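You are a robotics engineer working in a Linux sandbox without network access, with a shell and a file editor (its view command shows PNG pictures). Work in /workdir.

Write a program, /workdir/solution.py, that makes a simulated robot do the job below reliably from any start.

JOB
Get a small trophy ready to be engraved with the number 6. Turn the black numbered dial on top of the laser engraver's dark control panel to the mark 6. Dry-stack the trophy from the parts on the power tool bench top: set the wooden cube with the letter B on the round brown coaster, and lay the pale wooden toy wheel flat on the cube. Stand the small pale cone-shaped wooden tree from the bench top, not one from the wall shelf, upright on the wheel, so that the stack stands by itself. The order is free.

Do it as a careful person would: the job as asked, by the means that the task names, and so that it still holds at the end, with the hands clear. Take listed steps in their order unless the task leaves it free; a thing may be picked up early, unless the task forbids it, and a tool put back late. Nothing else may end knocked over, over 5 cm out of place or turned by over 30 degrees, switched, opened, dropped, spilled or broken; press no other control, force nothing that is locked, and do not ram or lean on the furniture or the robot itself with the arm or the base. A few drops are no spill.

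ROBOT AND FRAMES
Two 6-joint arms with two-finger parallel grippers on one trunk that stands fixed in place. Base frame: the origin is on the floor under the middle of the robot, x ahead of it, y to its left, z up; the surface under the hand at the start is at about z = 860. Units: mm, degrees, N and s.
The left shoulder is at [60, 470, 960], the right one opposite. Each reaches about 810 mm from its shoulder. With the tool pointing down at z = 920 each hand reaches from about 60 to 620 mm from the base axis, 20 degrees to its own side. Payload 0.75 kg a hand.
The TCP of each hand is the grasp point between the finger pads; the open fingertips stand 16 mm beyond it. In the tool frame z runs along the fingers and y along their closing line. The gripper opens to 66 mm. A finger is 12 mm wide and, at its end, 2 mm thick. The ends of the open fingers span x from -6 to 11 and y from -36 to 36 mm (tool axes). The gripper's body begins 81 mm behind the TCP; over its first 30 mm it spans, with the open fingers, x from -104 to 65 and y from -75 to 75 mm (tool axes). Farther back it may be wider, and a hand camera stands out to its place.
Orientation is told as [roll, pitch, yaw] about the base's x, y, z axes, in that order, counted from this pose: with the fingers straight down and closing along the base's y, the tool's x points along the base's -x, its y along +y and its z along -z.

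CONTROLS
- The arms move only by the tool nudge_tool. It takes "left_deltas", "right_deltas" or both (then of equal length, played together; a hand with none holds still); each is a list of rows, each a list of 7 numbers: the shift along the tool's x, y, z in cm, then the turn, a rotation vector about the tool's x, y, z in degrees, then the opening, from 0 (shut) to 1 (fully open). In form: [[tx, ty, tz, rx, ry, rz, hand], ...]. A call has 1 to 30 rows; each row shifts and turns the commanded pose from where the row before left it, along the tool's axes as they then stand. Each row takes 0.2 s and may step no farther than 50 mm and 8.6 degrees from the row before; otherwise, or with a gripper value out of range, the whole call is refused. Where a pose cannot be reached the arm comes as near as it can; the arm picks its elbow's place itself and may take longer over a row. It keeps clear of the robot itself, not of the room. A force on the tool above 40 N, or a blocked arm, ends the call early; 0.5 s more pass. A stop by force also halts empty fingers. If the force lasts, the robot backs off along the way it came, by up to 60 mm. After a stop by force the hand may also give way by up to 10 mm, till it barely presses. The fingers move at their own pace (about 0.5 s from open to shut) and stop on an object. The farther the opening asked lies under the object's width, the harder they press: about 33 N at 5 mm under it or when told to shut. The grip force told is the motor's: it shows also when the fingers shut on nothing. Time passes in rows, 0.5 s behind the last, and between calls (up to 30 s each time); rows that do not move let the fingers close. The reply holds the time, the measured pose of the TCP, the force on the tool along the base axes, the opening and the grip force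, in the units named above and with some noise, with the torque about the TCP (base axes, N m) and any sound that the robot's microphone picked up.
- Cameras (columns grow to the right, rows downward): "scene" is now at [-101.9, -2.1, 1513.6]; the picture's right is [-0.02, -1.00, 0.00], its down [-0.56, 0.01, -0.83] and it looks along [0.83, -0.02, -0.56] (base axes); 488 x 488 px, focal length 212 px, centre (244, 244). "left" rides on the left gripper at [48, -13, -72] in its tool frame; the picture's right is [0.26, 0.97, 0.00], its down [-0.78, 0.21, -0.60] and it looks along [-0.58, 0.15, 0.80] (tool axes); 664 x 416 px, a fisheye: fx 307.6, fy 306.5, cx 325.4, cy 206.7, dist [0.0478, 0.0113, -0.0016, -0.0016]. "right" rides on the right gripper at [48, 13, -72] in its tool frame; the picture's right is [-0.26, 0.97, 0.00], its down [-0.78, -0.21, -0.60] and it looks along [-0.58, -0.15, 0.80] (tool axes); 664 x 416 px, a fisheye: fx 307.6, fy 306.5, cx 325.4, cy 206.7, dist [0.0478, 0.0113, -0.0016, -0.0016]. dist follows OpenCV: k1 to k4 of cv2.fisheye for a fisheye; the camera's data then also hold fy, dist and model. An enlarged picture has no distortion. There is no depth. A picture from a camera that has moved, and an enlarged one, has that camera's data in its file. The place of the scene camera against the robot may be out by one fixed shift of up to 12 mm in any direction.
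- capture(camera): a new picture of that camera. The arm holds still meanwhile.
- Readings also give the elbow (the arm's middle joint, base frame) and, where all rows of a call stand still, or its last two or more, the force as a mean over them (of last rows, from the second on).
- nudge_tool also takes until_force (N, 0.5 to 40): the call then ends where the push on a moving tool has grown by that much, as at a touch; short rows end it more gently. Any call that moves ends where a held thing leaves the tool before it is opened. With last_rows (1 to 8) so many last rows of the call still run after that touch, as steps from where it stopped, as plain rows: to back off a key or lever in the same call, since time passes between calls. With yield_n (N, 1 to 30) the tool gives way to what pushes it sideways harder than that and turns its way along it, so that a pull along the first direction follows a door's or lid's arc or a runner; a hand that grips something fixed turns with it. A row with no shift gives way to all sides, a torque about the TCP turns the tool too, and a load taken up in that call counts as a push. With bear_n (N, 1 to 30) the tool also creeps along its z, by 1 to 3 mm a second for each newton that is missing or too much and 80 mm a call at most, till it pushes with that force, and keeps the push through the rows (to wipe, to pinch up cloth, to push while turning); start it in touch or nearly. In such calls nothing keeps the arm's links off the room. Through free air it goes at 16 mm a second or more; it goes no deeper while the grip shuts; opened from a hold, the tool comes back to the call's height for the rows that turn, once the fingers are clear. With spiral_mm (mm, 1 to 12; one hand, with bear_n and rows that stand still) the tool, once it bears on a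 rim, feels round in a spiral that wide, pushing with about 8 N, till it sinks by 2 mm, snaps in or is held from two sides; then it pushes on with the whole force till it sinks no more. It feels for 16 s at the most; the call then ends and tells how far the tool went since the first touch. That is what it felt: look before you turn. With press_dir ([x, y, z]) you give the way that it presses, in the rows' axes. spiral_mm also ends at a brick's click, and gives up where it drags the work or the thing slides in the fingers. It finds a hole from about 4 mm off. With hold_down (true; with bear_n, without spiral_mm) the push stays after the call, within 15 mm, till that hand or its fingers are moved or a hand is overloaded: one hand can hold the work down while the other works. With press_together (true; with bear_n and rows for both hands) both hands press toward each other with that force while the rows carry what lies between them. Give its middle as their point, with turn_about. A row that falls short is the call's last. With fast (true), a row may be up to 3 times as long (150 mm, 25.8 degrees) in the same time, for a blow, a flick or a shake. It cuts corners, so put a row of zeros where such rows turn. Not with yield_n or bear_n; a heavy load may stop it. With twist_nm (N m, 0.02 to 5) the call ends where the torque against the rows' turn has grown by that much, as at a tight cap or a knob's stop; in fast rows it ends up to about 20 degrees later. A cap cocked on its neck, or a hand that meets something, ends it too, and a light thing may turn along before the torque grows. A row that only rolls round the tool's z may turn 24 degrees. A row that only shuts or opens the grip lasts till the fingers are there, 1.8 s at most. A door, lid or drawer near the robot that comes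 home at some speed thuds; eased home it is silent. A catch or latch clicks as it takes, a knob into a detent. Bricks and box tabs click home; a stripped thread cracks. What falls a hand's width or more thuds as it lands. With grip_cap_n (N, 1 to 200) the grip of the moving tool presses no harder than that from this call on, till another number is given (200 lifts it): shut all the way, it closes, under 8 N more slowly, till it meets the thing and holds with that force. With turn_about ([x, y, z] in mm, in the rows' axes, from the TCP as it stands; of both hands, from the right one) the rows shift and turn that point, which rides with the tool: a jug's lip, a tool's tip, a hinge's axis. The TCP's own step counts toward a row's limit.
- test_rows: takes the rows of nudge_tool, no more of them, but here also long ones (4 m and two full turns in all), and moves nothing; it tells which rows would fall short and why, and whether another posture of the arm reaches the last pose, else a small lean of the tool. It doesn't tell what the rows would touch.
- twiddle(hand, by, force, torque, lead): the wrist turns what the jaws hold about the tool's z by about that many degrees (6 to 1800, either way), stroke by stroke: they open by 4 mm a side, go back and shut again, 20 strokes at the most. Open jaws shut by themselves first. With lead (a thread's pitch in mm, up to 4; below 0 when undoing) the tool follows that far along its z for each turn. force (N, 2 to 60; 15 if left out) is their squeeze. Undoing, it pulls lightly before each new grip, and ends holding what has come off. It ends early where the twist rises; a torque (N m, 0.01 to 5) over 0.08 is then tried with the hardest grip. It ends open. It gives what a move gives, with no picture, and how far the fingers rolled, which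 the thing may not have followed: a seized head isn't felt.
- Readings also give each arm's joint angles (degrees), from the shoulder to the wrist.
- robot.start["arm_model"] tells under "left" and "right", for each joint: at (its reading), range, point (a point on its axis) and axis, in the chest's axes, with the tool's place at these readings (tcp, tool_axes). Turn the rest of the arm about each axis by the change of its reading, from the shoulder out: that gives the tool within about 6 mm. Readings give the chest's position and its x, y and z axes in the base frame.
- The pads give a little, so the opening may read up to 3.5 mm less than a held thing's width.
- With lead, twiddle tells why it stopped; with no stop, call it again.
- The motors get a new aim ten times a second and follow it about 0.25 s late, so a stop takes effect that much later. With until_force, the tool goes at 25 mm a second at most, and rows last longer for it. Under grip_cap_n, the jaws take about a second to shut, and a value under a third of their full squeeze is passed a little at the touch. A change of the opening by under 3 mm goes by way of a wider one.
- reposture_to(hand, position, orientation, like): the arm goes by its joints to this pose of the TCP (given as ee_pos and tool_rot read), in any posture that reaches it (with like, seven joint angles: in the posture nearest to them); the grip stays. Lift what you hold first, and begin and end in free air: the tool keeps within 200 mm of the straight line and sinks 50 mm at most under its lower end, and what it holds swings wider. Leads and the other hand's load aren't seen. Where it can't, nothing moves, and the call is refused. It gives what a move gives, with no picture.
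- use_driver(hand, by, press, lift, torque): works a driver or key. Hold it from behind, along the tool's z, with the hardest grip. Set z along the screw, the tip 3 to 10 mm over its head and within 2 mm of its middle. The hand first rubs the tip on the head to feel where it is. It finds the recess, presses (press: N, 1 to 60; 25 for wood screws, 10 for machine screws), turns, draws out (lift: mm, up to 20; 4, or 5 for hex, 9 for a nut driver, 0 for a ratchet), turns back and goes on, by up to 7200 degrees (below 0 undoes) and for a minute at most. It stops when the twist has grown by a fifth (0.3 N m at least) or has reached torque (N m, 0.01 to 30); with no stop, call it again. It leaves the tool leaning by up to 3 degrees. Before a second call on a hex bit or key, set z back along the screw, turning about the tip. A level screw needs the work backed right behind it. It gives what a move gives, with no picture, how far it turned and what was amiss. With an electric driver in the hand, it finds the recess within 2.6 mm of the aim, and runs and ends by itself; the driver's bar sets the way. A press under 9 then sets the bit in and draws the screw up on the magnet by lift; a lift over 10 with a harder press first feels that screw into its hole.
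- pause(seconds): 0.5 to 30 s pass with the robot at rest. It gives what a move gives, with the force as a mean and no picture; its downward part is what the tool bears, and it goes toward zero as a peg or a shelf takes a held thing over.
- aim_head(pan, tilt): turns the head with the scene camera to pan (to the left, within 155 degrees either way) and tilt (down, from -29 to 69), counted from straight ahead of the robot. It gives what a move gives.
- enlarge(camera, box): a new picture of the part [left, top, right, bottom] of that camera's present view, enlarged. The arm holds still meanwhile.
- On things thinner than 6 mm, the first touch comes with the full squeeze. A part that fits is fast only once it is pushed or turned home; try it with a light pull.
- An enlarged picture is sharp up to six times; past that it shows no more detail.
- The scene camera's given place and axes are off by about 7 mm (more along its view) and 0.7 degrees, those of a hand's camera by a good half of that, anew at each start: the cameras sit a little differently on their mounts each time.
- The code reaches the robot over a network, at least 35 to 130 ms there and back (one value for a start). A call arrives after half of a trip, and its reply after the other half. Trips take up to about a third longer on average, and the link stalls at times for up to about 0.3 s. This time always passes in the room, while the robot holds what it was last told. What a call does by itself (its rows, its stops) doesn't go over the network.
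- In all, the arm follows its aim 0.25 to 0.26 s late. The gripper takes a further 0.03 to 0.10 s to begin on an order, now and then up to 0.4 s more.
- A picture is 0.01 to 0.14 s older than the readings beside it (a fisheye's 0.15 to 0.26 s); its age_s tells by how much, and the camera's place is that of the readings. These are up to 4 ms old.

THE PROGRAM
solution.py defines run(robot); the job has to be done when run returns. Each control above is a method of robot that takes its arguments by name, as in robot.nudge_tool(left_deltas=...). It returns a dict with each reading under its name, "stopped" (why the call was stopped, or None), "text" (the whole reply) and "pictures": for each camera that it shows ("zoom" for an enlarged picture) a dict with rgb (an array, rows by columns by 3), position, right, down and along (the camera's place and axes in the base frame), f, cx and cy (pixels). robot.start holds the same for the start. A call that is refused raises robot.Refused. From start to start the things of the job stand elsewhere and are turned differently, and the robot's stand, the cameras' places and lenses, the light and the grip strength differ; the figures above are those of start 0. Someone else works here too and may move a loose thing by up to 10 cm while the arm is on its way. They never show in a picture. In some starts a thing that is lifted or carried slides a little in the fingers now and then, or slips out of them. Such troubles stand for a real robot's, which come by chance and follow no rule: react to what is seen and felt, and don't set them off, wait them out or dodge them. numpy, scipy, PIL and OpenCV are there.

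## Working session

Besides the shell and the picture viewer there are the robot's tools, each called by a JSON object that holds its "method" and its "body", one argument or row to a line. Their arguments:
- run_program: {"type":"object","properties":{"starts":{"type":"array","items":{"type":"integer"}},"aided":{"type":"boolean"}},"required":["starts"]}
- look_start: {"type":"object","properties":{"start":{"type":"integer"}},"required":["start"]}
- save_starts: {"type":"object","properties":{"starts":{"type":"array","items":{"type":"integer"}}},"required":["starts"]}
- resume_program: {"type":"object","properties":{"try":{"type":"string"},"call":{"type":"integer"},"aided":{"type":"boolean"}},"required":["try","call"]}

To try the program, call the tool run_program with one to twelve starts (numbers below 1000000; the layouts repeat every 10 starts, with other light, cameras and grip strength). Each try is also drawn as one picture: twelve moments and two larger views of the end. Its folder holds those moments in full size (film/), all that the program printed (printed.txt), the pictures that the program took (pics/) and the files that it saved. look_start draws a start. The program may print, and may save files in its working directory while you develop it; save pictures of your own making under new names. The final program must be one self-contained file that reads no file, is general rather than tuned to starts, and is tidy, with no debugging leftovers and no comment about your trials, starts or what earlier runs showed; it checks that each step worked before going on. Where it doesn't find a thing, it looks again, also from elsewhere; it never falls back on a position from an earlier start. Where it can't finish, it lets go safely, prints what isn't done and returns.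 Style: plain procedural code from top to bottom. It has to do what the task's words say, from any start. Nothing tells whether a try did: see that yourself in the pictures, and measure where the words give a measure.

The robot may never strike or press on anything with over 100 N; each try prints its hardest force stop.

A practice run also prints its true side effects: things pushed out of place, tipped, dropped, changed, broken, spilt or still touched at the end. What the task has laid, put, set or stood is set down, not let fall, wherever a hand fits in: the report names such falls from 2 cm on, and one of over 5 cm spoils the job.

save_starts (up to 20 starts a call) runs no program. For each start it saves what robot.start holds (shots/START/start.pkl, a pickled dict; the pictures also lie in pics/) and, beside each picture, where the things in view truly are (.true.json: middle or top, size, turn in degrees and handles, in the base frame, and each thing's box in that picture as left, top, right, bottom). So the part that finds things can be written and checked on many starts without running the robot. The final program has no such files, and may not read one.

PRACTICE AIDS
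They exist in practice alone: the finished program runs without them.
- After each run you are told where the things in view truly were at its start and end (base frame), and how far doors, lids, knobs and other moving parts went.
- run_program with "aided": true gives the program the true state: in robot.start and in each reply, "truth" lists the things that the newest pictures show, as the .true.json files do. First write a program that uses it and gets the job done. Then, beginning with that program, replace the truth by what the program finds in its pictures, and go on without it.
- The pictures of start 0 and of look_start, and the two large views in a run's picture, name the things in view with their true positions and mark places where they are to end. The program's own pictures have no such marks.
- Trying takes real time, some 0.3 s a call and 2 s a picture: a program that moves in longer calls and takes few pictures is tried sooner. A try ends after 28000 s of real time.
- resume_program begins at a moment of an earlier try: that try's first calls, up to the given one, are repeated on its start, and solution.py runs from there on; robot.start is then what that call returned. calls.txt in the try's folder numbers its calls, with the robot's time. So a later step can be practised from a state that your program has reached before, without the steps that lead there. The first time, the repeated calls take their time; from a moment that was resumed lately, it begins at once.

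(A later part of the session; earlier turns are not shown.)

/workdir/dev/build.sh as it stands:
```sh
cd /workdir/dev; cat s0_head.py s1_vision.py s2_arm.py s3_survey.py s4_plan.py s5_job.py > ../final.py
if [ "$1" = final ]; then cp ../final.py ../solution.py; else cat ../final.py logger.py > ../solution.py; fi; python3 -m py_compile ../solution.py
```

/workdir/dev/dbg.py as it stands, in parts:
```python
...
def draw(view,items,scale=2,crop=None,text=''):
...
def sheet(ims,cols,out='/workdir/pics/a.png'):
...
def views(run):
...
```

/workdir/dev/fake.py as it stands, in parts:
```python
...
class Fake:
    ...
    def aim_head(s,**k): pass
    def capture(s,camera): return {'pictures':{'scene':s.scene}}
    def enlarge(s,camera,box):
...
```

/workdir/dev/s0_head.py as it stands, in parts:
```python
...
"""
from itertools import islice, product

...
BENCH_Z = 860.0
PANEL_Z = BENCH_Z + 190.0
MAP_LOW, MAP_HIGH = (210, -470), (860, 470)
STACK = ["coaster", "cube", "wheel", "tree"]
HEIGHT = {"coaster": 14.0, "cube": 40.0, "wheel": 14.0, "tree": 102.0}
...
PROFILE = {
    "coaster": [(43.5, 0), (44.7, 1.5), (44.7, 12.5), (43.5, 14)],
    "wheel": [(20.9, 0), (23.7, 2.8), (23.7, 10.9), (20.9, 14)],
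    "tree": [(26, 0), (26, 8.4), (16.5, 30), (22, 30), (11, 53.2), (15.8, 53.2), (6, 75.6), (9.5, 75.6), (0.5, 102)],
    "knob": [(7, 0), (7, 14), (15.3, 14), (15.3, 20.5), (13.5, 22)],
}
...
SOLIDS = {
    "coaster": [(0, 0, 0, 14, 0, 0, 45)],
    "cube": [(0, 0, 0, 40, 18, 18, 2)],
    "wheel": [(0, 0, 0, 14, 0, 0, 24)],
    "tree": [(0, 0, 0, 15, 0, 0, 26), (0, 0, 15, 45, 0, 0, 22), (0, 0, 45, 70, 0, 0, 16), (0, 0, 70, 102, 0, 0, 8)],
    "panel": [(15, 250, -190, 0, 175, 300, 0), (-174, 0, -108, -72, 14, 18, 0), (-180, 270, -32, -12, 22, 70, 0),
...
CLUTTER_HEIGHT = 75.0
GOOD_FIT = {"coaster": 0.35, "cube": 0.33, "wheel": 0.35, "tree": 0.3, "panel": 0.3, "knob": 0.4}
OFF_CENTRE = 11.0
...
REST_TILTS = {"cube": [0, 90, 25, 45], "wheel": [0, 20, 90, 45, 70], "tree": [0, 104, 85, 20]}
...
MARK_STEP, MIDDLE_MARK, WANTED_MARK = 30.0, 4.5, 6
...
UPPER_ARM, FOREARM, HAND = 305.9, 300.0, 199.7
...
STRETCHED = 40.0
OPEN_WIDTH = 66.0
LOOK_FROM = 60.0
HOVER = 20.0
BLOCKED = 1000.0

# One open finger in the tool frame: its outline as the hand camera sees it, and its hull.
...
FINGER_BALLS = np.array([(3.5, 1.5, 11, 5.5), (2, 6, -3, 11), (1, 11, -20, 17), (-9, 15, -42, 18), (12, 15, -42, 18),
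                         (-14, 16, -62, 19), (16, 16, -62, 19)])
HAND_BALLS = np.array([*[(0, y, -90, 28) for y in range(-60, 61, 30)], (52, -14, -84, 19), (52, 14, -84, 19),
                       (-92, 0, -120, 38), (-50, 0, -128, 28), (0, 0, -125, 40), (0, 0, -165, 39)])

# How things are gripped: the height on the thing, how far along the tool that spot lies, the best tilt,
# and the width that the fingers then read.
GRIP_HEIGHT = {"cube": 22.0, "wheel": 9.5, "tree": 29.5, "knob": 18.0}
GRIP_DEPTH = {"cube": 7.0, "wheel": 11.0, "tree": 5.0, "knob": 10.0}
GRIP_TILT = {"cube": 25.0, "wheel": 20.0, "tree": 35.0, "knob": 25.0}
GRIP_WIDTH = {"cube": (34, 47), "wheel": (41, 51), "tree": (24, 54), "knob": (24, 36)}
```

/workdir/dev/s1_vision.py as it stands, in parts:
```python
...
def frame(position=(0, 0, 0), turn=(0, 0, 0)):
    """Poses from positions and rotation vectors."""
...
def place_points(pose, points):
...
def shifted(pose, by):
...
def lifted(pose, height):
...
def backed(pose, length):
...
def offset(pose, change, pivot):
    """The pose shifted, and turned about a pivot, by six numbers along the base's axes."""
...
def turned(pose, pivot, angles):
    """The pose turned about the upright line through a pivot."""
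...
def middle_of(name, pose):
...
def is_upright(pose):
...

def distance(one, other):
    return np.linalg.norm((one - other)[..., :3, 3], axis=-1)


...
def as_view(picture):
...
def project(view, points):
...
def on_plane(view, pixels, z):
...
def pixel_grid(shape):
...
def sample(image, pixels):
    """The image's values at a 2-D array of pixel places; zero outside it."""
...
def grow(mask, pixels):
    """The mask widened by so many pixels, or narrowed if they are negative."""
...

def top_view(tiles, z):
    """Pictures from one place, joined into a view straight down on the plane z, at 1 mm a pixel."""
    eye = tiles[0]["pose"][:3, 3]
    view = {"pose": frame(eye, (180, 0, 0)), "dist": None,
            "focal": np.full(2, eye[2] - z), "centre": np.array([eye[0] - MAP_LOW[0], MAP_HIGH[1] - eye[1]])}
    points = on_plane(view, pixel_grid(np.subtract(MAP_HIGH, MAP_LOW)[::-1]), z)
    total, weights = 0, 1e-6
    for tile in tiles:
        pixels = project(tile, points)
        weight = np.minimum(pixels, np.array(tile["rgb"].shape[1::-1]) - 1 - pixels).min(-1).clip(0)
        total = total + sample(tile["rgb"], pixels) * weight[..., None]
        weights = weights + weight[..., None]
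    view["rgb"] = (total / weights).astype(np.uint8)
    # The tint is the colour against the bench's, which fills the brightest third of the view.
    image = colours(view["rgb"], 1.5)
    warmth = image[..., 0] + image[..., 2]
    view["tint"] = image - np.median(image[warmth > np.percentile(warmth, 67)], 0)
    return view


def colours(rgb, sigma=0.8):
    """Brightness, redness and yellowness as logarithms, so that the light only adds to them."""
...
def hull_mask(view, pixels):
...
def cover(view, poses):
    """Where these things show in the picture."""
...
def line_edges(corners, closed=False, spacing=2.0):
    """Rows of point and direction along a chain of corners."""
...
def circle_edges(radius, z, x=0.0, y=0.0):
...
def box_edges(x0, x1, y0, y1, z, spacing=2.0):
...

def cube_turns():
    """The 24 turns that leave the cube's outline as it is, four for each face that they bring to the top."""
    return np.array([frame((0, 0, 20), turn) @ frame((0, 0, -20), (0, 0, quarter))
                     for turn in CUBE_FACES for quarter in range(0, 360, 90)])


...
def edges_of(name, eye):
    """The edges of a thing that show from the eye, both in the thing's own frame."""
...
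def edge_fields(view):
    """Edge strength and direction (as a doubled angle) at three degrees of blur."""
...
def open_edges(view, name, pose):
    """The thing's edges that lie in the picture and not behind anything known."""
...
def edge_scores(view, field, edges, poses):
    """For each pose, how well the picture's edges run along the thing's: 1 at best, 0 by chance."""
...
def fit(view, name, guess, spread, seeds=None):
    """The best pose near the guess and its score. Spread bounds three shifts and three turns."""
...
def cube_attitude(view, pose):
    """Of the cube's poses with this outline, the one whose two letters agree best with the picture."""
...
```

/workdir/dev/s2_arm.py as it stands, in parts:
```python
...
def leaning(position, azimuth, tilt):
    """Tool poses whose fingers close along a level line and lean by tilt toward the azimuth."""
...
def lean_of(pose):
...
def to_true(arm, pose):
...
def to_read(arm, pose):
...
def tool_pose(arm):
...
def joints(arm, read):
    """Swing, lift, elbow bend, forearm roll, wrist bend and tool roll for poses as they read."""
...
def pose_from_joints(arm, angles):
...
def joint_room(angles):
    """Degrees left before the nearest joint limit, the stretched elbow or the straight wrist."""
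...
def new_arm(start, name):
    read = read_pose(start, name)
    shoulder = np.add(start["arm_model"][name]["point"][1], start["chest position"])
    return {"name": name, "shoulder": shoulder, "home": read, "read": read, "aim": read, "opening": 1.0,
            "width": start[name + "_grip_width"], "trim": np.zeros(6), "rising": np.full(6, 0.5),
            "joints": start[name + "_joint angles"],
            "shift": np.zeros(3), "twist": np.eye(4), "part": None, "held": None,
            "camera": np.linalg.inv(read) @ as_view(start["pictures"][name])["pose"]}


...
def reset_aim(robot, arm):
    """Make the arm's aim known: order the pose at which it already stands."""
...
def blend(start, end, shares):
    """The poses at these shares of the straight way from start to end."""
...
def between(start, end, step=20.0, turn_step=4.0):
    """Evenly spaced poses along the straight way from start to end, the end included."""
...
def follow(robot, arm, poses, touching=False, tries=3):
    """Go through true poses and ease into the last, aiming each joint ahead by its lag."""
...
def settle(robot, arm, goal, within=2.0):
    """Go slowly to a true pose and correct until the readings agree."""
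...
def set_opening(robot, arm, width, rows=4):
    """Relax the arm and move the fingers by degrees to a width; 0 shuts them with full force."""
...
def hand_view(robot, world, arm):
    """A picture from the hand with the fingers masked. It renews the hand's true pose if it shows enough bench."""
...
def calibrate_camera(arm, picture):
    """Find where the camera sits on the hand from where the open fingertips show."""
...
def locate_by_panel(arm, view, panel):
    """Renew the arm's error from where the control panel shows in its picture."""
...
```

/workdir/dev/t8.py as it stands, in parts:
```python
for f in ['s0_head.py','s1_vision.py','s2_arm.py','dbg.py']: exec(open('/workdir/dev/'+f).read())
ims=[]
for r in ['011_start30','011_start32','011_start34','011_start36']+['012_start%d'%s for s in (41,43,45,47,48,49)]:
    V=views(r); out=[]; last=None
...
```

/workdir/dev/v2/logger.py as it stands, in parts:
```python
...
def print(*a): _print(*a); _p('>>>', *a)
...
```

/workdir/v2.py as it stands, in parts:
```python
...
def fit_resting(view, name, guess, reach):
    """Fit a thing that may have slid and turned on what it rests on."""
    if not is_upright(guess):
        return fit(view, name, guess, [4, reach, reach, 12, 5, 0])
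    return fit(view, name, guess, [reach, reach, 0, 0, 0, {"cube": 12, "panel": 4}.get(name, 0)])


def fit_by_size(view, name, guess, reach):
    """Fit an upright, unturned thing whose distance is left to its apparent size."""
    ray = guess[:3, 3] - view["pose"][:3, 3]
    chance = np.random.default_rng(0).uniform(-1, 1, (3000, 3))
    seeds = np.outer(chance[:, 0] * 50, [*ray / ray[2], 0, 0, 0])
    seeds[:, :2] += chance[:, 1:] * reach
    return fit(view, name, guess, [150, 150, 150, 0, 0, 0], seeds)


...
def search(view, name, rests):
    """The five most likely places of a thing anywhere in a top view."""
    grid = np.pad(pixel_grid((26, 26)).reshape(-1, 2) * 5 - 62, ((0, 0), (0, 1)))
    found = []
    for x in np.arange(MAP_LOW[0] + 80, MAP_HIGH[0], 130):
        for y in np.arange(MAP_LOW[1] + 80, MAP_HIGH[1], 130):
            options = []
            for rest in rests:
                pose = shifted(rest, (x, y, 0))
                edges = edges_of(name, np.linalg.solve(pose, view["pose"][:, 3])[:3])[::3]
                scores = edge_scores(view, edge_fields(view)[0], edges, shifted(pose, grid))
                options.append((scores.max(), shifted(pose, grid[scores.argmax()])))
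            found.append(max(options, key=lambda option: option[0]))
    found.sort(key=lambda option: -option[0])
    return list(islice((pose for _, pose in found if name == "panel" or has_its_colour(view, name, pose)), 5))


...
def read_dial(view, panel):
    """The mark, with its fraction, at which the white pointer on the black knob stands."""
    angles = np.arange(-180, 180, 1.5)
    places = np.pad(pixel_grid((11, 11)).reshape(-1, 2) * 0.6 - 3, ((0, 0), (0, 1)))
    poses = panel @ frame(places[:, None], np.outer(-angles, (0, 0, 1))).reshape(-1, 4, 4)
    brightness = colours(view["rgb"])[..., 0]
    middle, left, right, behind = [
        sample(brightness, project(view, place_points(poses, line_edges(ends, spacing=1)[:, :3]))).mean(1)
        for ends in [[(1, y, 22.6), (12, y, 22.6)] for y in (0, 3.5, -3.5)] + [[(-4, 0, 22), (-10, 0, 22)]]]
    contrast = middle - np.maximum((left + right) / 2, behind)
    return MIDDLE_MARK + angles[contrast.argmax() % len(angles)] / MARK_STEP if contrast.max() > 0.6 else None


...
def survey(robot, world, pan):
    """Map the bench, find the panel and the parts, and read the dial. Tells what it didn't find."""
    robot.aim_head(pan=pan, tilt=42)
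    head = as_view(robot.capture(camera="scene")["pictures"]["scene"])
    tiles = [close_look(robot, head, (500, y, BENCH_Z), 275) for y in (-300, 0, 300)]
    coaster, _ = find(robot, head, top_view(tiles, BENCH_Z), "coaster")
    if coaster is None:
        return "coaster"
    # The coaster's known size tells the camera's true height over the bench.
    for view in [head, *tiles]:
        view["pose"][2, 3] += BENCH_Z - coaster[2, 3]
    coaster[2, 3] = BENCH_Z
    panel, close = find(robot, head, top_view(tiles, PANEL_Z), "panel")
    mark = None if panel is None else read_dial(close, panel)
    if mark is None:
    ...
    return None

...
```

View /workdir/pics/a.png

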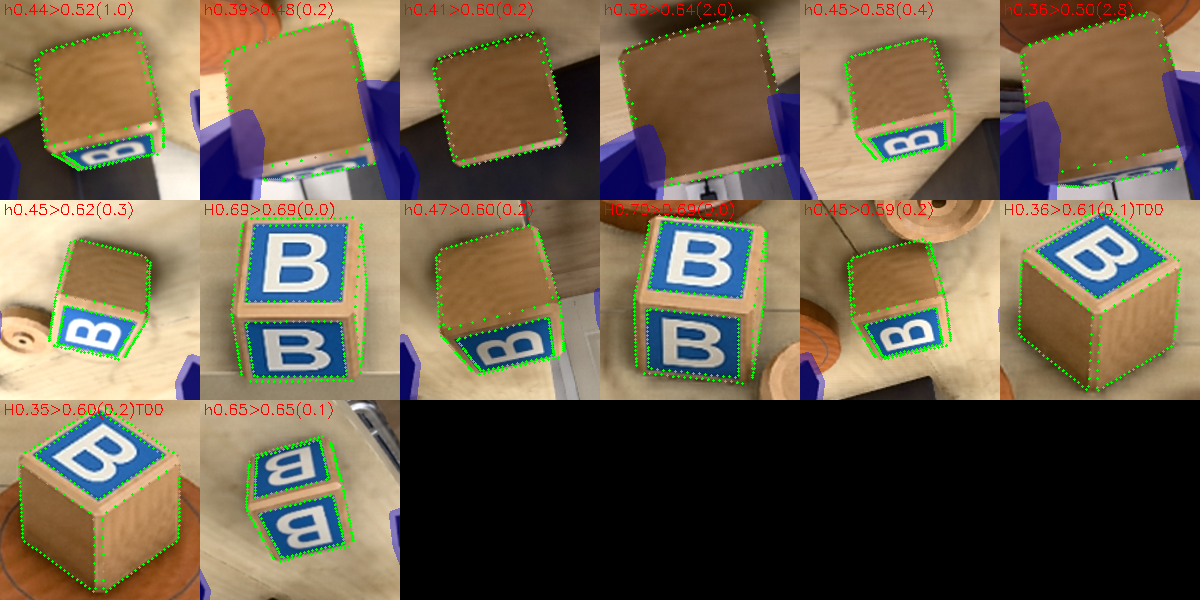

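```bash
cd /workdir/dev && cat > s3_survey.py <<'EOF'


# ---------------------------------------------------------------- finding things

def close_look(robot, view, point, half=125.0):
    """A picture that reaches so many mm to each side of a point: the head's enlarged, a hand's as it is."""
    if view["dist"] is not None:
        return view
    middle = project(view, np.asarray(point, float))
    reach = min(half * view["focal"][0] / np.linalg.norm(point - view["pose"][:3, 3]), 200)
    middle = np.clip(middle, reach, np.array(view["rgb"].shape[1::-1]) - reach)
    box = [int(value) for value in [*middle - reach, *middle + reach]]
    close = as_view(robot.enlarge(camera="scene", box=box)["pictures"]["zoom"])
    close["pose"][2, 3] = view["pose"][2, 3]
    return close


def on_bench(name, pose):
    """A part in this attitude, resting on the bench with its middle over the origin."""
    x, y, _ = middle_of(name, pose)
    return shifted(pose, (-x, -y, BENCH_Z - place_points(pose, skin(name))[:, 2].min()))


def rest_poses(name, tilt):
    """A thing resting at a tilt, at each turn in which it looks different."""
    if name == "panel":
        return frame((0, 0, PANEL_Z), np.outer(range(-15, 16, 5), (0, 0, 1)))
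    turns = np.arange(0, 360 if tilt else 90 if name == "cube" else 1, 15)
    return turned(on_bench(name, frame(turn=(0, tilt, 0))), np.zeros(3), turns)


def fit_level(view, name, guess, reach, turn=12):
    """Fit a thing that may have slid and turned on what it rests on."""
    pose, score = fit(view, name, guess, [reach, reach, 0, 0, 0, turn * shows_turn(name, guess)])
    if name == "cube":
        return fit(view, name, cube_attitude(view, pose), [3, 3, 0, 0, 0, 4])
    return pose, score


def fit_by_size(view, name, guess):
    """Fit an upright, unturned thing whose distance is left to its apparent size."""
    ray = guess[:3, 3] - view["pose"][:3, 3]
    chance = np.random.default_rng(0).uniform(-1, 1, (3000, 3))
    seeds = np.outer(chance[:, 0] * 50, [*ray / ray[2], 0, 0, 0])
    seeds[:, :2] += chance[:, 1:] * 4
    return fit(view, name, guess, [150, 150, 150, 0, 0, 0], seeds)


def come_to_rest(view, name, pose, coaster):
    """Slide a part along its line of sight until its lowest points lie on the coaster, or else on the bench."""
    points = place_points(pose, skin(name))
    foot = points[points[:, 2] < points[:, 2].min() + 0.5].mean(0)
    ray = foot - view["pose"][:3, 3]
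    to_coaster, to_bench = np.outer(BENCH_Z + np.array([HEIGHT["coaster"], 0]) - foot[2], ray / ray[2])
    over_coaster = np.linalg.norm((foot + to_coaster - coaster[:3, 3])[:2]) < PROFILE["coaster"][-1][0]
    return shifted(pose, to_coaster if over_coaster else to_bench)


def fit_loose(view, name, guess, coaster):
    """Fit a part that lies on the bench or the coaster, or leans on something."""
    pose, _ = fit_level(view, name, guess, 4)
    pose, score = fit_level(view, name, come_to_rest(view, name, pose, coaster), 2, 4)
    aslant, aslant_score = fit(view, name, pose, [4, 4, 0, 14, 14, 8])
    if aslant_score > score + 0.06:
        return come_to_rest(view, name, aslant, coaster), aslant_score
    return pose, score


def has_its_colour(view, name, pose, taken):
    """Whether much of a part, where no other is, shows wood redder than the bench or the cube's blue paint."""
    area = cover(view, {name: pose})
    _, red, yellow = view["tint"][area & ~taken].T
    right = (red > 0.03) & (yellow > -0.15) | (red < -0.5) & (name == "cube")
    return right.sum() > 0.25 * area.sum() + 100


def search(view, name, rests, known):
    """The five most likely places of a thing anywhere in a top view."""
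    grid = np.pad(pixel_grid((26, 26)).reshape(-1, 2) * 5 - 62, ((0, 0), (0, 1)))
    found = []
    for x, y in product(*[np.arange(low + 80, high, 130) for low, high in zip(MAP_LOW, MAP_HIGH)]):
        options = []
        for pose in shifted(rests, (x, y, 0)):
            edges = edges_of(name, np.linalg.solve(pose, view["pose"][:, 3])[:3])[::3]
            scores = edge_scores(view, edge_fields(view)[0], edges, shifted(pose, grid))
            options.append((scores.max(), shifted(pose, grid[scores.argmax()])))
        found.append(max(options, key=lambda option: option[0]))
    found.sort(key=lambda option: -option[0])
    taken = cover(view, {other: known[other] for other in STACK[1:] if other in known})
    return list(islice((pose for _, pose in found if name == "panel" or has_its_colour(view, name, pose, taken)), 5))


def find(robot, view, top, name, known):
    """Search a camera's top view for a thing. Gives its pose and the close picture that confirms it."""
    for tilt in REST_TILTS.get(name, [0]):
        fits = [fit_level(top, name, guess, 7) for guess in search(top, name, rest_poses(name, tilt), known)]
        for guess, _ in sorted(fits, key=lambda option: -option[1])[:2]:
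            close = close_look(robot, view, middle_of(name, guess))
            if name == "coaster":
                pose, score = fit_by_size(close, name, guess)
            elif name == "panel":
                pose, score = fit_level(close, name, guess, 4, 4)
            else:
                pose, score = fit_loose(close, name, guess, known["coaster"])
            if score > GOOD_FIT[name]:
                return pose, close
    return None, None


def read_dial(view, panel):
    """The mark, with its fraction, at which the white pointer on the black knob stands."""
    angles = np.arange(-180, 180, 1.5)
    places = np.pad(pixel_grid((11, 11)).reshape(-1, 2) * 0.6 - 3, ((0, 0), (0, 1)))
    poses = panel @ frame(places[:, None], np.outer(-angles, (0, 0, 1))).reshape(-1, 4, 4)
    brightness = colours(view["rgb"])[..., 0]
    middle, left, right, behind = [
        sample(brightness, project(view, place_points(poses, line_edges(ends, spacing=1)[:, :3]))).mean(1)
        for ends in [[(1, y, 22.6), (12, y, 22.6)] for y in (0, 3.5, -3.5)] + [[(-4, 0, 22), (-10, 0, 22)]]]
    contrast = middle - np.maximum((left + right) / 2, behind)
    return MIDDLE_MARK + angles[contrast.argmax() % len(angles)] / MARK_STEP if contrast.max() > 0.6 else None


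def mark_bench(ground, poses):
    """Note in the top view where the bench is bare, and how far each spot is from its edge and from other gear."""
    things = grow(cover(ground, poses), 8)
    bright, red, yellow = np.moveaxis(ground["tint"], -1, 0)
    gear = (yellow < -0.17) | (bright < -0.8)
    wood = grow(~gear & ~things & (abs(red) < 0.12), -3)
    _, labels, stats, _ = cv2.connectedComponentsWithStats(wood.astype(np.uint8))
    bench = grow(hull_mask(ground, np.argwhere(labels == 1 + stats[1:, 4].argmax())[:, ::-1]), -12)
    gear = grow(grow(gear & bench & ~things, -7), 7)
    ground["flat"] = bench & ~things & ~grow(gear, 10)
    ground["gear"], ground["edge"] = depth_in(~gear), depth_in(bench)


def top_of(name, pose):
    """Where the next part's foot belongs."""
    return frame(pose[:3, 3] + (0, 0, HEIGHT[name]))


def check_stack(robot, world, head, coaster):
    """Note which parts stand squarely on the coaster. Gives the poses of all that were seen there."""
    stack = [shifted(pose, (coaster - world["stack"][0])[:3, 3]) for pose in world["stack"][:3]] or [coaster]
    while stack:
        name, goal = STACK[len(stack)], top_of(STACK[len(stack) - 1], stack[-1])
        pose, score = fit_level(close_look(robot, head, middle_of(name, goal)), name, goal, 22, 45)
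        if score > GOOD_FIT[name]:
            square = is_upright(pose) and np.linalg.norm(middle_of(name, pose) - middle_of(name, goal)) < OFF_CENTRE
            world["stack"] = stack + [pose] * int(square)
            return dict(zip(STACK, stack + [pose]))
        stack.pop()
    world["stack"] = [coaster]
    return {"coaster": coaster}


def survey(robot, world, pan):
    """Map the bench, find the panel and the parts, and read the dial. Tells what it didn't find."""
    robot.aim_head(pan=pan, tilt=42)
    head = as_view(robot.capture(camera="scene")["pictures"]["scene"])
    tiles = [close_look(robot, head, (500, y, BENCH_Z), 275) for y in (-300, 0, 300)]
    coaster, close = find(robot, head, top_view(tiles, BENCH_Z), "coaster", {})
    if coaster is None:
        return ["coaster"]
    # The bare coaster's known size tells the camera's true height over the bench.
    for view in [head, close, *tiles]:
        view["pose"][2, 3] += world.setdefault("head error", BENCH_Z - coaster[2, 3])
    coaster, _ = fit_level(close, "coaster", frame((*coaster[:2, 3], BENCH_Z)), 6)
    panel, close = find(robot, head, top_view(tiles, PANEL_Z), "panel", {})
    world["mark"] = None if panel is None else read_dial(close, panel)
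    if world["mark"] is None:
        return ["dial"]
    world["poses"] = poses = dict(check_stack(robot, world, head, coaster), panel=panel, knob=panel)
    world["ground"] = ground = top_view(tiles, BENCH_Z)
    for name in [name for name in ("tree", "cube", "wheel") if name not in poses]:
        pose, _ = find(robot, head, ground, name, poses)
        if pose is not None:
            poses[name] = pose
    mark_bench(ground, poses)
    return [name for name in STACK if name not in poses]
EOF
cat > s4_plan.py <<'EOF'


# ---------------------------------------------------------------- planning

def arm_balls(arm, poses, angles):
    """Middles and radii of spheres that enclose the arm and what it holds, for each true pose."""
    half_width = (OPEN_WIDTH if arm["part"] is None else arm["width"]) / 2
    finger = FINGER_BALLS + (0, half_width, 0, 0)
    balls = [finger, finger * (1, -1, 1, 1), HAND_BALLS]
    if arm["part"]:
        balls.append(np.pad(place_points(arm["held"], skin(arm["part"])[::6]), ((0, 0), (0, 1))))
    balls = np.vstack(balls)
    swing, lift = np.radians(angles[:, 0]), np.radians(angles[:, 1])
    upper = UPPER_ARM * np.column_stack([np.sin(lift) * np.cos(swing), np.sin(lift) * np.sin(swing), np.cos(lift)])
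    elbow, wrist = (arm["shoulder"] + arm["shift"] + upper)[:, None], place_points(poses, [(0, 0, -HAND)])
    forearm = wrist + (elbow - wrist) * np.linspace(0, 1, 9)[:, None]
    middles = np.concatenate([place_points(poses, balls[:, :3]), forearm, elbow - upper[:, None] * 0.2], axis=1)
    return middles, np.concatenate([balls[:, 3], [41, 46, 46, 46, 40, 40, 40, 42, 54, 50]])


def map_value(ground, key, points):
    """What a map of the bench holds under points."""
    pixels = project(ground, points * (1, 1, 0) + (0, 0, BENCH_Z)).clip(0, np.array(ground[key].shape[::-1]) - 1)
    return ground[key][pixels[..., 1].astype(int), pixels[..., 0].astype(int)]


def clearance(world, middles, radii, ignore):
    """For each set of spheres, the gap to the nearest thing; negative if one is inside it.

    The fingertips and the load may come as near to the bench as they like.
    """
    height = middles[..., 2] - BENCH_Z
    gap = np.hypot(map_value(world["ground"], "gear", middles), (height - CLUTTER_HEIGHT).clip(0)) - 1
    for name, pose in world["poses"].items():
        local = (middles - pose[:3, 3]) @ pose[:3, :3]
        for x, y, bottom, top, length, width, rounding in SOLIDS[name] if name != ignore else []:
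            out = abs(local - (x, y, (bottom + top) / 2)) - (length, width, (top - bottom) / 2)
            aside = np.linalg.norm(out[..., :2].clip(0), axis=-1) + out[..., :2].max(-1).clip(None, 0) - rounding
            inside = np.maximum(aside, out[..., 2]).clip(None, 0)
            gap = np.minimum(gap, np.hypot(aside.clip(0), out[..., 2].clip(0)) + inside)
    over_bench = np.where(height < radii, 1, np.where(radii < 12, 1000, 2)) * (height - radii)
    return np.minimum(gap - radii, over_bench).min(1)


def risk(world, arm, poses, ignore=None, wanted_gap=25.0):
    """How awkward true tool poses are: 0 with room to spare, BLOCKED and more if out of reach or in something."""
    angles = joints(arm, to_read(arm, poses))
    room, gap = joint_room(angles), np.full(len(poses), -20.0)
    near = room > -3
    gap[near] = clearance(world, *arm_balls(arm, poses[near], angles[near]), ignore)
    awkward = (1 - room / 20).clip(0) ** 2 + (angles[:, 3] / 150) ** 2 + (angles[:, 5] / 120) ** 2
    awkward += ((STRETCHED - angles[:, 2]) / 15).clip(0) ** 2 + 3 * (1 - gap / wanted_gap).clip(0) ** 2
    depth = -gap.clip(None, 0) - room.clip(None, 0)
    return np.where(depth > 0, BLOCKED * (1 + depth / 20), awkward)


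def stand_risk(world, arm, name, poses, wanted=True):
    """The risk of gripping or releasing a thing in tool poses and of backing out of them; more where that failed."""
    tilt, slope = lean_of(poses)[1], abs(poses[..., 2, 1])
    risks = np.where(wanted & (tilt > -65) & (tilt < 100) & (slope < 0.4), 0.0, BLOCKED)
    for back, up in [(0, 0), (LOOK_FROM, 0), (20, 0), (40, 0), (0, HOVER)]:
        able = risks < BLOCKED
        if able.any():
            steps = lifted(backed(poses[able], back), up)
            risks[able] = np.maximum(risks[able], risk(world, dict(arm, part=None), steps, name))
    for failed in arm["failed"]:
        unlike = (distance(poses, failed) / 35) ** 2 + 2.5 * ((poses - failed)[..., :3, :3] ** 2).sum((-1, -2))
        risks += 4 * np.exp(-unlike)
    return risks + ((tilt - GRIP_TILT[name]) / 42) ** 2 + (slope / 0.3) ** 2


def grips(name):
    """Tool poses in a thing's frame, by kind and side, and a cost for the kinds that stop short of its middle."""
    least, most = GRIP_TILTS[name]
    tilts = [tilt for tilt in range(-176, 181, 4) if least <= abs(tilt) <= most]
    tilt, short = np.transpose(list(product(tilts, (0, 5, 10) if name == "cube" else (0,))))
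    kinds = leaning((0, 0, GRIP_HEIGHT[name]), 0, tilt) @ frame(np.outer(GRIP_DEPTH[name] + short, (0, 0, -1)))
    sides = np.arange(0, 360, 90 if name == "cube" else 7.5)
    return turned(kinds[:, None] @ frame((-3, 0, 0)), np.zeros(3), sides), (short[:, None] / 10) ** 2


def grip_table(world, arms, name, poses, wanted=(True, True)):
    """The risks of tool poses for each arm, as far as they are wanted."""
    return np.stack([stand_risk(world, arm, name, poses, mask) for arm, mask in zip(arms, wanted)])


def spare_poses(world, name, pose):
    """Poses on the bare bench, upright or in its present attitude, in which a part could be put down for a while."""
    ground, random = world["ground"], np.random.default_rng(0)
    pixels = np.argwhere(depth_in(ground["flat"]) > 32 + HEIGHT[name] / 3)[:, ::-1]
    spots = on_plane(ground, random.choice(pixels, 600), BENCH_Z) * (1, 1, 0)
    rests = np.stack([on_bench(name, np.eye(4)), on_bench(name, pose)] * 300)
    return shifted(turned(rests, np.zeros(3), random.uniform(0, 360, 600)), spots)


def plan_move(world, arms, name, goal):
    """Arm, grip and goal for a part: the stack if one grip gets it there well, else a spot on the way."""
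    start = world["poses"][name]
    options, costs = grips(name)
    picks = grip_table(world, arms, name, start @ options) + costs
    ends = turned(goal @ options[:, :1], goal[:3, 3], np.arange(0, 360, 7.5))
    places = grip_table(world, arms, name, ends).min(-1, keepdims=True)
    totals = picks + places
    if totals.min() > AWKWARD:
        spots = spare_poses(world, name, start)
        for spot in spots[distance(spots, start).argsort()[:400:4]]:
            there = picks + grip_table(world, arms, name, spot @ options, picks < AWKWARD + picks.min())
            there += 2 + distance(spot, start) / 200 + places.min()
            if there.min() < totals.min():
                onward = grip_table(world, arms, name, spot @ options, places < BLOCKED) + costs + places
                there += onward.min() - places.min()
            if there.min() < totals.min():
                totals, goal = there, spot
    index, kind, side = np.unravel_index(totals.argmin(), totals.shape)
    return (arms[index], start @ options[kind, side], goal) if totals.min() < BLOCKED else (None, None, None)


def plan_stroke(world, arms, angle):
    """Arm, grip and angle of the best stroke that turns the knob by the angle, or by whole marks of it."""
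    knob = world["poses"]["knob"]
    picks = knob @ grips("knob")[0].reshape(-1, 4, 4)
    best = (BLOCKED, None, None, None)
    for limit, arm in product((3, 2, 1), arms):
        stroke = angle if abs(angle) < (limit + 0.5) * MARK_STEP else np.sign(angle) * limit * MARK_STEP
        risks = np.zeros(len(picks))
        for part_way in np.linspace(0, stroke, 7):
            poses = turned(picks, knob[:3, 3], part_way)
            risks = np.maximum(risks, stand_risk(world, arm, "knob", poses, risks < BLOCKED))
        total = risks.min() + 0.5 * abs(angle - stroke) / MARK_STEP
        best = min(best, (total, arm, picks[risks.argmin()], stroke), key=lambda move: move[0])
    return best[1:]


def lookout(world, arm, pose):
    """A roomy tool pose behind and above the given one, from which the hand camera sees the bench."""
    azimuth, tilt = lean_of(pose)
    choices = np.array(list(product([-50, 0, 50, 100, 150], [-50, 0, 50], [90, 130, 170])), float)
    places = pose[:3, 3] + choices * (-1, 1, 1) @ frame(turn=(0, 0, azimuth))[:3, :3].T
    poses = np.concatenate([leaning(places, azimuth, lean) for lean in np.clip([tilt - 20, tilt], 0, [30, 45])])
    return poses[np.argmin(risk(world, arm, poses, wanted_gap=60) + distance(poses, backed(pose, 110)) / 100)]


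def rate_way(world, arm, corners):
    """The cost of a way through corners, its poses and their risks. A load is best carried low over the bench."""
    way = np.vstack([between(one, other, 14 if arm["part"] else 20) for one, other in zip(corners, corners[1:])])
    risks = risk(world, arm, way, arm["part"], 25 if arm["part"] else 50)
    costs = risks + 0.3
    if arm["part"]:
        height = place_points(way @ arm["held"], skin(arm["part"])[::6])[..., 2].min(1) - BENCH_Z
        costs += np.maximum((height - HOVER) / 50, (HOVER - height) / 8)
        costs += (1 - map_value(world["ground"], "edge", way[:, :3, 3]) / 50).clip(0)
    return costs.sum(), way, risks


def plan_way(world, arm, end):
    """Poses along a clear way from where the tool is to the end, or None."""
    start = tool_pose(arm)
    late_rise = blend(start, end, np.array([0, 1, 1]) * (1 - 90 / max(np.linalg.norm((end - start)[:2, 3]), 90)))
    late_rise[1:, 2, 3] = start[2, 3], end[2, 3]
    by_joints = np.linspace(*joints(arm, to_read(arm, np.stack([start, end]))), 5)[1:4]
    seeds = [late_rise, *[lifted(blend(start, end, (0, 0.5, 1)), height) for height in (0, 70)],
             lifted(to_true(arm, np.stack([pose_from_joints(arm, angles) for angles in by_joints])), 30)]
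    random = np.random.default_rng(0)
    least = np.inf
    for attempt in range(260):
        corners = seeds[attempt % 4] if attempt < 4 or attempt % 3 == 0 else best
        noise = random.normal(size=(3, 6)) * (1, 1, 1, 0.15, 0.15, 0.15) * random.choice([8, 25, 70])
        corners = offset(corners, noise * (random.random((3, 1)) < 0.6) * (attempt >= 4), corners[:, :3, 3])
        cost, way, risks = rate_way(world, arm, [start, *corners, end])
        if cost < least:
            least, best, best_way, worst = cost, corners, way, risks.max()
    return best_way if worst < max(BLOCKED, 1.05 * risk(world, arm, start[None], arm["part"])[0]) else None
EOF
cat > s5_job.py <<'EOF'


# ---------------------------------------------------------------- the steps of the job

def travel(robot, world, arm, end):
    way = plan_way(world, arm, end)
    if way is None:
        print(f"The {arm['name']} arm has no clear way.")
    return way is not None and follow(robot, arm, way)


def see_again(view, world, arm, name, reach):
    """Renew where a part is against the hand, and tell whether it is still there.

    If the picture did not show where the hand is, the part is taken to show that.
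    """
    known = world["poses"][name]
    reach = reach if view["located"] else reach + 12
    pose, score = fit(view, name, known, [reach, reach, reach / 2, 0, 0, 8 * shows_turn(name, known)])
    if score < GOOD_FIT[name]:
        aslant, aslant_score = fit(view, name, pose, [4, 4, 4, 8, 8, 8])
        pose, score = (aslant, aslant_score) if aslant_score > GOOD_FIT[name] else (pose, score)
    if score < GOOD_FIT[name] * 0.8:
        print(f"The {name} is not where it was seen.")
        return False
    hand_error = (middle_of(name, known) - middle_of(name, pose)) * (not view["located"])
    arm["shift"] = arm["shift"] + hand_error
    world["poses"][name] = shifted(pose, hand_error)
    return True


def take_hold(robot, world, arm, name, pick):
    """Close in on a thing, looking at it on the way, and grip it."""
    poses = world["poses"]
    grip = np.linalg.inv(poses[name]) @ pick
    if name != "knob" and travel(robot, world, arm, lookout(world, arm, pick)):
        hand_view(robot, world, arm)
    if not travel(robot, world, arm, backed(pick, LOOK_FROM)):
        return False
    for reach, short in [(18, 24), (5, 0)]:
        view = hand_view(robot, world, arm)
        if name == "knob" and not locate_by_panel(arm, view, poses[name]):
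            return False
        if name != "knob" and not see_again(view, world, arm, name, reach):
            return False
        pick = poses[name] @ grip
        if risk(world, arm, pick[None], name)[0] > 1.25 * BLOCKED:
            print(f"The {name} is out of reach with this grip.")
            return False
        if not settle(robot, arm, backed(pick, short), 2 + short / 12):
            return False
    set_opening(robot, arm, 0, 8)
    if not GRIP_WIDTH[name][0] < arm["width"] < GRIP_WIDTH[name][1]:
        print(f"The fingers missed the {name}.")
        return False
    return True


def turn_dial(robot, world, arms):
    """One stroke of the knob toward the wanted mark. Gives the arm that was used."""
    arm, pick, stroke = plan_stroke(world, arms, (world["mark"] - WANTED_MARK) * MARK_STEP)
    if arm is None:
        print("No grip turns the dial.")
    elif not take_hold(robot, world, arm, "knob", pick):
        arm["failed"].append(pick)
    else:
        angles = np.linspace(0, stroke, int(abs(stroke) / 3) + 2)[1:]
        if not follow(robot, arm, turned(tool_pose(arm), world["poses"]["knob"][:3, 3], angles), touching=True):
            arm["failed"].append(pick)
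    return arm


def is_holding(arm):
    return arm["part"] is not None and GRIP_WIDTH[arm["part"]][0] < arm["width"] < GRIP_WIDTH[arm["part"]][1]


def see_load(view, arm):
    """Renew how the part sits in the fingers, since it may have slid."""
    name, tool = arm["part"], tool_pose(arm)
    fits = [fit(view, name, tool @ arm["held"], spread) for spread in ([4] * 6, [12, 12, 18, 20, 20, 20])]
    pose, score = fits[fits[1][1] > fits[0][1] + 0.04]
    if score > GOOD_FIT[name]:
        arm["held"] = np.linalg.inv(tool) @ pose


def see_support(view, world, arm, name):
    """Look past the held part at what it is to stand on. Tells whether that is there, as far as it shows."""
    load = grow(cover(view, {arm["part"]: tool_pose(arm) @ arm["held"]}), 4)
    past = {key: value for key, value in dict(view, hidden=view["hidden"] | load).items() if key != "fields"}
    return len(open_edges(past, name, world["poses"][name])) < 40 or see_again(past, world, arm, name, 7)


def lower(robot, arm, place, most):
    """Go down in steps from just over a tool pose to at most so far below it. Tells whether something bears the load."""
    depths = [-7, *range(5, most + 1, 4)]
    for above, depth in zip(depths, depths[1:]):
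        if not follow(robot, arm, between(lifted(place, -above), lifted(place, -depth), 2), touching=True):
            return False
        if tool_pose(arm)[2, 3] > place[2, 3] - depth + 3.5:
            return True
    print(f"Nothing bears the {arm['part']}.")
    return False


def let_go(robot, arm):
    arm["part"] = None
    set_opening(robot, arm, OPEN_WIDTH)


def set_down(robot, world, arm, goal, support=None):
    """Carry the held part over the goal, look again, lower it until it is borne and let go."""
    name, place = arm["part"], goal @ np.linalg.inv(arm["held"])
    for _ in range(4):
        if not travel(robot, world, arm, lifted(place, HOVER)):
            break
        view = hand_view(robot, world, arm)
        see_load(view, arm)
        if not is_holding(arm) or support and not see_support(view, world, arm, support):
            break
        if support:
            goal = shifted(goal, (top_of(support, world["poses"][support]) - goal)[:3, 3])
        place = goal @ np.linalg.inv(arm["held"])
        if distance(tool_pose(arm), lifted(place, HOVER)) < 9:
            if settle(robot, arm, lifted(place, 7)) and lower(robot, arm, place, 13):
                let_go(robot, arm)
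                world["poses"][name] = goal
                return True
            break
    if is_holding(arm):
        arm["failed"].append(place)
    return False


def best_goal(world, arm, goals):
    """Of several poses for the held part, the one that is near and suits the arm best."""
    places = goals @ np.linalg.inv(arm["held"])
    return goals[np.argmin(stand_risk(world, arm, arm["part"], places) + distance(places, tool_pose(arm)) / 100)]


def stack_part(robot, world, arms):
    """Take the next part to the stack, or nearer to it. Gives the arm that was used."""
    support, name = STACK[len(world["stack"]) - 1:][:2]
    top = top_of(support, world["poses"][support])
    arm, pick, goal = plan_move(world, arms, name, top)
    if arm is None:
        print(f"No grip takes the {name} to the stack.")
        return None
    if not take_hold(robot, world, arm, name, pick):
        arm["failed"].append(pick)
        return arm
    start = world["poses"].pop(name)
    arm["part"], arm["held"] = name, np.linalg.inv(tool_pose(arm)) @ start
    follow(robot, arm, between(tool_pose(arm), lifted(tool_pose(arm), HOVER), 5))
    if is_holding(arm):
        see_load(hand_view(robot, world, arm), arm)
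    if is_holding(arm) and goal is top:
        set_down(robot, world, arm, best_goal(world, arm, turned(top, top[:3, 3], np.arange(0, 360, 5))), support)
    elif is_holding(arm):
        set_down(robot, world, arm, goal)
    for _ in range(3):
        if is_holding(arm):
            set_down(robot, world, arm, best_goal(world, arm, spare_poses(world, name, start)))
    return arm


def withdraw(robot, world, arm):
    """Free the hand, draw it clear and take it home. It goes straight up from a part that it has lost."""
    if is_holding(arm):
        lower(robot, arm, lifted(tool_pose(arm), -7), int(tool_pose(arm)[2, 3] - BENCH_Z))
    lost = arm["part"] is not None
    if lost or arm["opening"] < 1:
        let_go(robot, arm)
    start = tool_pose(arm)
    way = between(start, lifted(start, 100) if lost else backed(start, LOOK_FROM), 8)
    way = way[np.cumprod(joint_room(joints(arm, to_read(arm, way))) > 0) > 0]
    if len(way) and start[2, 3] < PANEL_Z + 70:
        follow(robot, arm, way)
    for _ in range(3):
        if travel(robot, world, arm, to_true(arm, arm["home"])):
            break


def find_by_hand(robot, world, arm, names):
    """Search for parts with a hand's camera, from high on that hand's side of the coaster."""
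    poses = world["poses"]
    over = leaning(poses["coaster"][:3, 3] + (0, 0, 270), -70 * np.sign(arm["shoulder"][1]), 0)
    way = blend(to_true(arm, arm["home"]), over, np.linspace(0.2, 0.8, 7))
    if travel(robot, world, arm, way[np.argmin(risk(world, arm, way, wanted_gap=60) - np.arange(7))]):
        view = hand_view(robot, world, arm)
        for name in names:
            pose, _ = find(robot, view, top_view([view], BENCH_Z), name, poses)
            if pose is not None:
                poses[name] = pose
    travel(robot, world, arm, to_true(arm, arm["home"]))
    return [name for name in names if name not in poses]


def take_stock(robot, world, arms):
    """Survey the bench, looking again and from elsewhere for what is missing. Tells whether all was found."""
    for pan in (0, 25, -25):
        missing = survey(robot, world, pan)
        for arm in arms:
            if missing and missing[0] in STACK[1:]:
                missing = find_by_hand(robot, world, arm, missing)
        if not missing:
            return True
        print("Not found: " + ", ".join(missing) + ".")
    return False


def dial_is_set(world):
    return world["mark"] is not None and abs(world["mark"] - WANTED_MARK) < 0.25


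def run(robot):
    arms = [new_arm(robot.start, name) for name in ("left", "right")]
    world = {"mark": None, "stack": []}
    try:
        for arm in arms:
            calibrate_camera(arm, robot.start["pictures"][arm["name"]])
            reset_aim(robot, arm)
        for rounds_left in range(ROUNDS, -1, -1):
            if not take_stock(robot, world, arms) or not rounds_left:
                break
            arm = None if dial_is_set(world) else turn_dial(robot, world, arms)
            if arm is None and len(world["stack"]) < len(STACK):
                arm = stack_part(robot, world, arms)
            if arm is None:
                break
            withdraw(robot, world, arm)
    except robot.Refused as refusal:
        print(f"The robot refused a call: {refusal}")
        for arm in arms:
            if distance(arm["read"], arm["home"]) > 30:
                reset_aim(robot, arm)
                withdraw(robot, world, arm)
    left = [f"stack the {name}" for name in STACK[max(len(world["stack"]), 1):]]
    left += [] if dial_is_set(world) else [f"turn the dial to {WANTED_MARK}"]
    print("Not done: " + ", ".join(left) + "." if left else "The dial is set and the trophy stands.")
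EOF
python3 - <<'EOF'
def sub(path, old, new):
    s = open(path).read(); assert s.count(old) == 1, (path, old, s.count(old)); open(path, 'w').write(s.replace(old, new))
sub('s0_head.py', '''LOOK_FROM = 60.0
HOVER = 20.0
BLOCKED = 1000.0
''', '''
# How far from a thing the hand stops to look, and how high over a goal. Risks that call for a detour or rule a move out.
LOOK_FROM, HOVER = 60.0, 20.0
AWKWARD, BLOCKED = 9.0, 1000.0
ROUNDS = 24
''')
sub('s0_head.py', '''# How things are gripped: the height on the thing, how far along the tool that spot lies, the best tilt,
# and the width that the fingers then read.
''', '''# How things are gripped: the height on the thing, how far along the tool that spot lies, the best tilt,
# the least and greatest tilt against the thing's own axis, and the width that the fingers then read.
''')
sub('s0_head.py', '''GRIP_WIDTH = {''', '''GRIP_TILTS = {"cube": (0, 180), "wheel": (0, 100), "tree": (20, 100), "knob": (0, 60)}
GRIP_WIDTH = {''')
sub('s1_vision.py', '''def distance(one, other):''', '''def shows_turn(name, pose):
    """Whether a turn about the upright changes how a thing looks."""
    return name not in PROFILE or not is_upright(pose)


def distance(one, other):''')
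sub('s1_vision.py', '''def top_view(tiles, z):''', '''def depth_in(mask):
    """How many pixels inside the mask each pixel lies."""
    return cv2.distanceTransform(mask.astype(np.uint8), cv2.DIST_L2, 3)


def top_view(tiles, z):''')
sub('s1_vision.py', '''warmth > np.percentile(warmth, 67)''', '''warmth > np.percentile(warmth[weights[..., 0] > 1], 67)''')
sub('s1_vision.py', '''def cube_turns():''', '''@cache
def skin(name):
    """Points along a part's edges, in its own frame."""
    if name == "cube":
        return np.vstack([box_edges(-20, 20, -20, 20, z) for z in (0, 40)])[:, :3]
    return np.vstack([circle_edges(radius, z) for radius, z in PROFILE[name]])[:, :3]


@cache
def cube_turns():''')
sub('s0_head.py', 'from itertools import', 'from functools import cache\nfrom itertools import')
sub('s2_arm.py', '''"part": None, "held": None,''', '''"part": None, "held": None, "failed": [],''')
EOF
python3 -c "import scipy,sys,numpy;print(scipy.__version__,numpy.__version__,sys.version)"
cat > t9.py <<'EOF'
# null scores of the stack check, and the support seen at the hover
for f in ['s0_head.py','s1_vision.py','s2_arm.py','s3_survey.py','s4_plan.py','s5_job.py','dbg.py']: exec(open('/workdir/dev/'+f).read())
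N={n:[] for n in STACK[1:]}; ims=[]
for r in ['011_start30','011_start32','011_start34','011_start36']+['012_start%d'%s for s in (41,43,45,47,48,49)]:
    V=views(r); seen=set(); out=[]
    for i,(n,name,pose,score,v,guess,spread) in enumerate(V):
        head=v['dist'] is None
        if head and name in STACK[:3] and name not in seen and (name=='coaster' or pose[2,3]>870):
            seen.add(name); nx=STACK[STACK.index(name)+1]
            if name=='coaster': pose=fit_level(v,name,frame((*pose[:2,3],860)),20)[0]
            N[nx].append(fit_level(v,nx,top_of(name,pose),22,45)[1])
        if not head and i>1 and V[i-1][0]==V[i-2][0] and V[i-1][1]!=V[i-2][1] and V[i-1][1]!='panel' and name==V[i-2][1] and score>.2 and V[i-1][3]>.25:
            sup,sp=V[i-1][1],V[i-1][2]
            if sup=='cube': sp=cube_attitude(V[i-1][4],sp)
            past=dict(v,hidden=v['hidden']|grow(cover(v,{name:pose}),4))
            g=shifted(sp,(3,-2,1)); k=len(open_edges(past,sup,g)); p,s=fit(past,sup,g,[7,7,3.5,0,0,8*(sup=='cube')]); p2,s2=fit(past,sup,shifted(sp,(-12,10,4)),[19,19,9,0,0,8*(sup=='cube')])
            null=fit(past,sup,shifted(sp,(50,-50,0)),[7,7,3.5,0,0,8*(sup=='cube')])[1]
            out.append(f'{sup[:2]} n{k} {s:.2f}{(p-sp)[:3,3].round(0)} w{s2:.2f}{(p2-sp)[:3,3].round(0)} 0:{null:.2f}')
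            if sup!='coaster' and len(ims)<18: ims.append(draw(past,[(sup,p)],.8,200,out[-1][:12]))
    print(r[-2:],' | '.join(out).replace('. ',' ').replace('.]',']'))
for n in N: print(n,np.sort(N[n]))
sheet(ims,6)
EOF
python3 t9.py
```

```text
1.16.1 2.3.5 3.13.15 (main, Aug  5 2026, 12:25:43) [GCC 15.3.0]
30 co n119 0.72[-2  1  2] w0.72[-2  1  2] 0:0.11 | cu n117 0.69[-0 -0  1] w0.69[-0 -0  1] 0:0.07 | wh n83 0.53[-2 -2  3] w0.53[-2 -2  4] 0:0.06
32 co n124 0.73[ 0  1 -0] w0.73[ 0  1 -0] 0:0.06 | cu n109 0.67[ 0 -0  0] w0.67[ 0 -0  0] 0:0.08 | wh n90 0.57[-0 -0  1] w0.57[-0 -0  1] 0:0.17
34 co n172 0.71[ 1  0 -1] w0.71[ 1  0 -1] 0:0.11 | cu n118 0.68[1 1 0] w0.68[1 1 0] 0:-0.02 | wh n103 0.50[-1  1  1] w0.51[-1  1  1] 0:0.11
36 co n184 0.71[ 0  0 -1] w0.71[ 0  0 -1] 0:0.05 | cu n104 0.69[ 1  0 -1] w0.69[ 1  0 -1] 0:-0.03
41 co n144 0.77[ 0  0 -1] w0.77[ 0  0 -1] 0:0.01 | cu n114 0.73[-0  1 -0] w0.73[-0  1 -0] 0:0.20 | wh n95 0.54[-3 -2  1] w0.54[-3 -2  1] 0:0.04
43 co n94 0.73[ 1 -0 -1] w0.73[ 1 -0 -0] 0:0.07 | cu n113 0.74[ 0 -1  1] w0.74[ 0 -1  1] 0:0.09 | wh n98 0.53[-1 -2  1] w0.53[-1 -2  1] 0:0.07
45 co n114 0.76[ 1 -0 -1] w0.76[ 1 -0 -1] 0:0.04 | cu n135 0.72[ 0 -1  0] w0.72[ 0 -1  0] 0:0.05 | wh n93 0.56[ 4  1 -3] w0.57[ 4  1 -3] 0:0.10
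47 co n162 0.71[ 1  0 -1] w0.71[ 1  0 -1] 0:0.03 | cu n125 0.76[ 1  0 -1] w0.76[ 1  0 -1] 0:0.11 | wh n31 0.42[-0 -1  2] w0.25[-21  12  -7] 0:0.15
48 co n107 0.71[-1  4  6] w0.71[-1  4  6] 0:0.06 | cu n107 0.69[0 0 0] w0.69[0 0 0] 0:0.20 | wh n171 0.47[ 6  0 -1] w0.47[ 6  0 -1] 0:0.09
49 co n159 0.74[ 0  1 -1] w0.74[ 0  1 -1] 0:0.04 | cu n94 0.66[ 1  0 -0] w0.66[ 1  0 -0] 0:0.14 | wh n65 0.54[0 0 1] w0.12[-12   9   1] 0:0.00
cube [0.1  0.12 0.13 0.13 0.15 0.16 0.16 0.17 0.18 0.19]
wheel [0.16 0.16 0.16 0.16 0.17 0.17 0.18 0.19 0.19 0.21]
tree [0.05 0.06 0.07 0.07 0.07 0.07 0.08 0.08 0.12 0.17]
```

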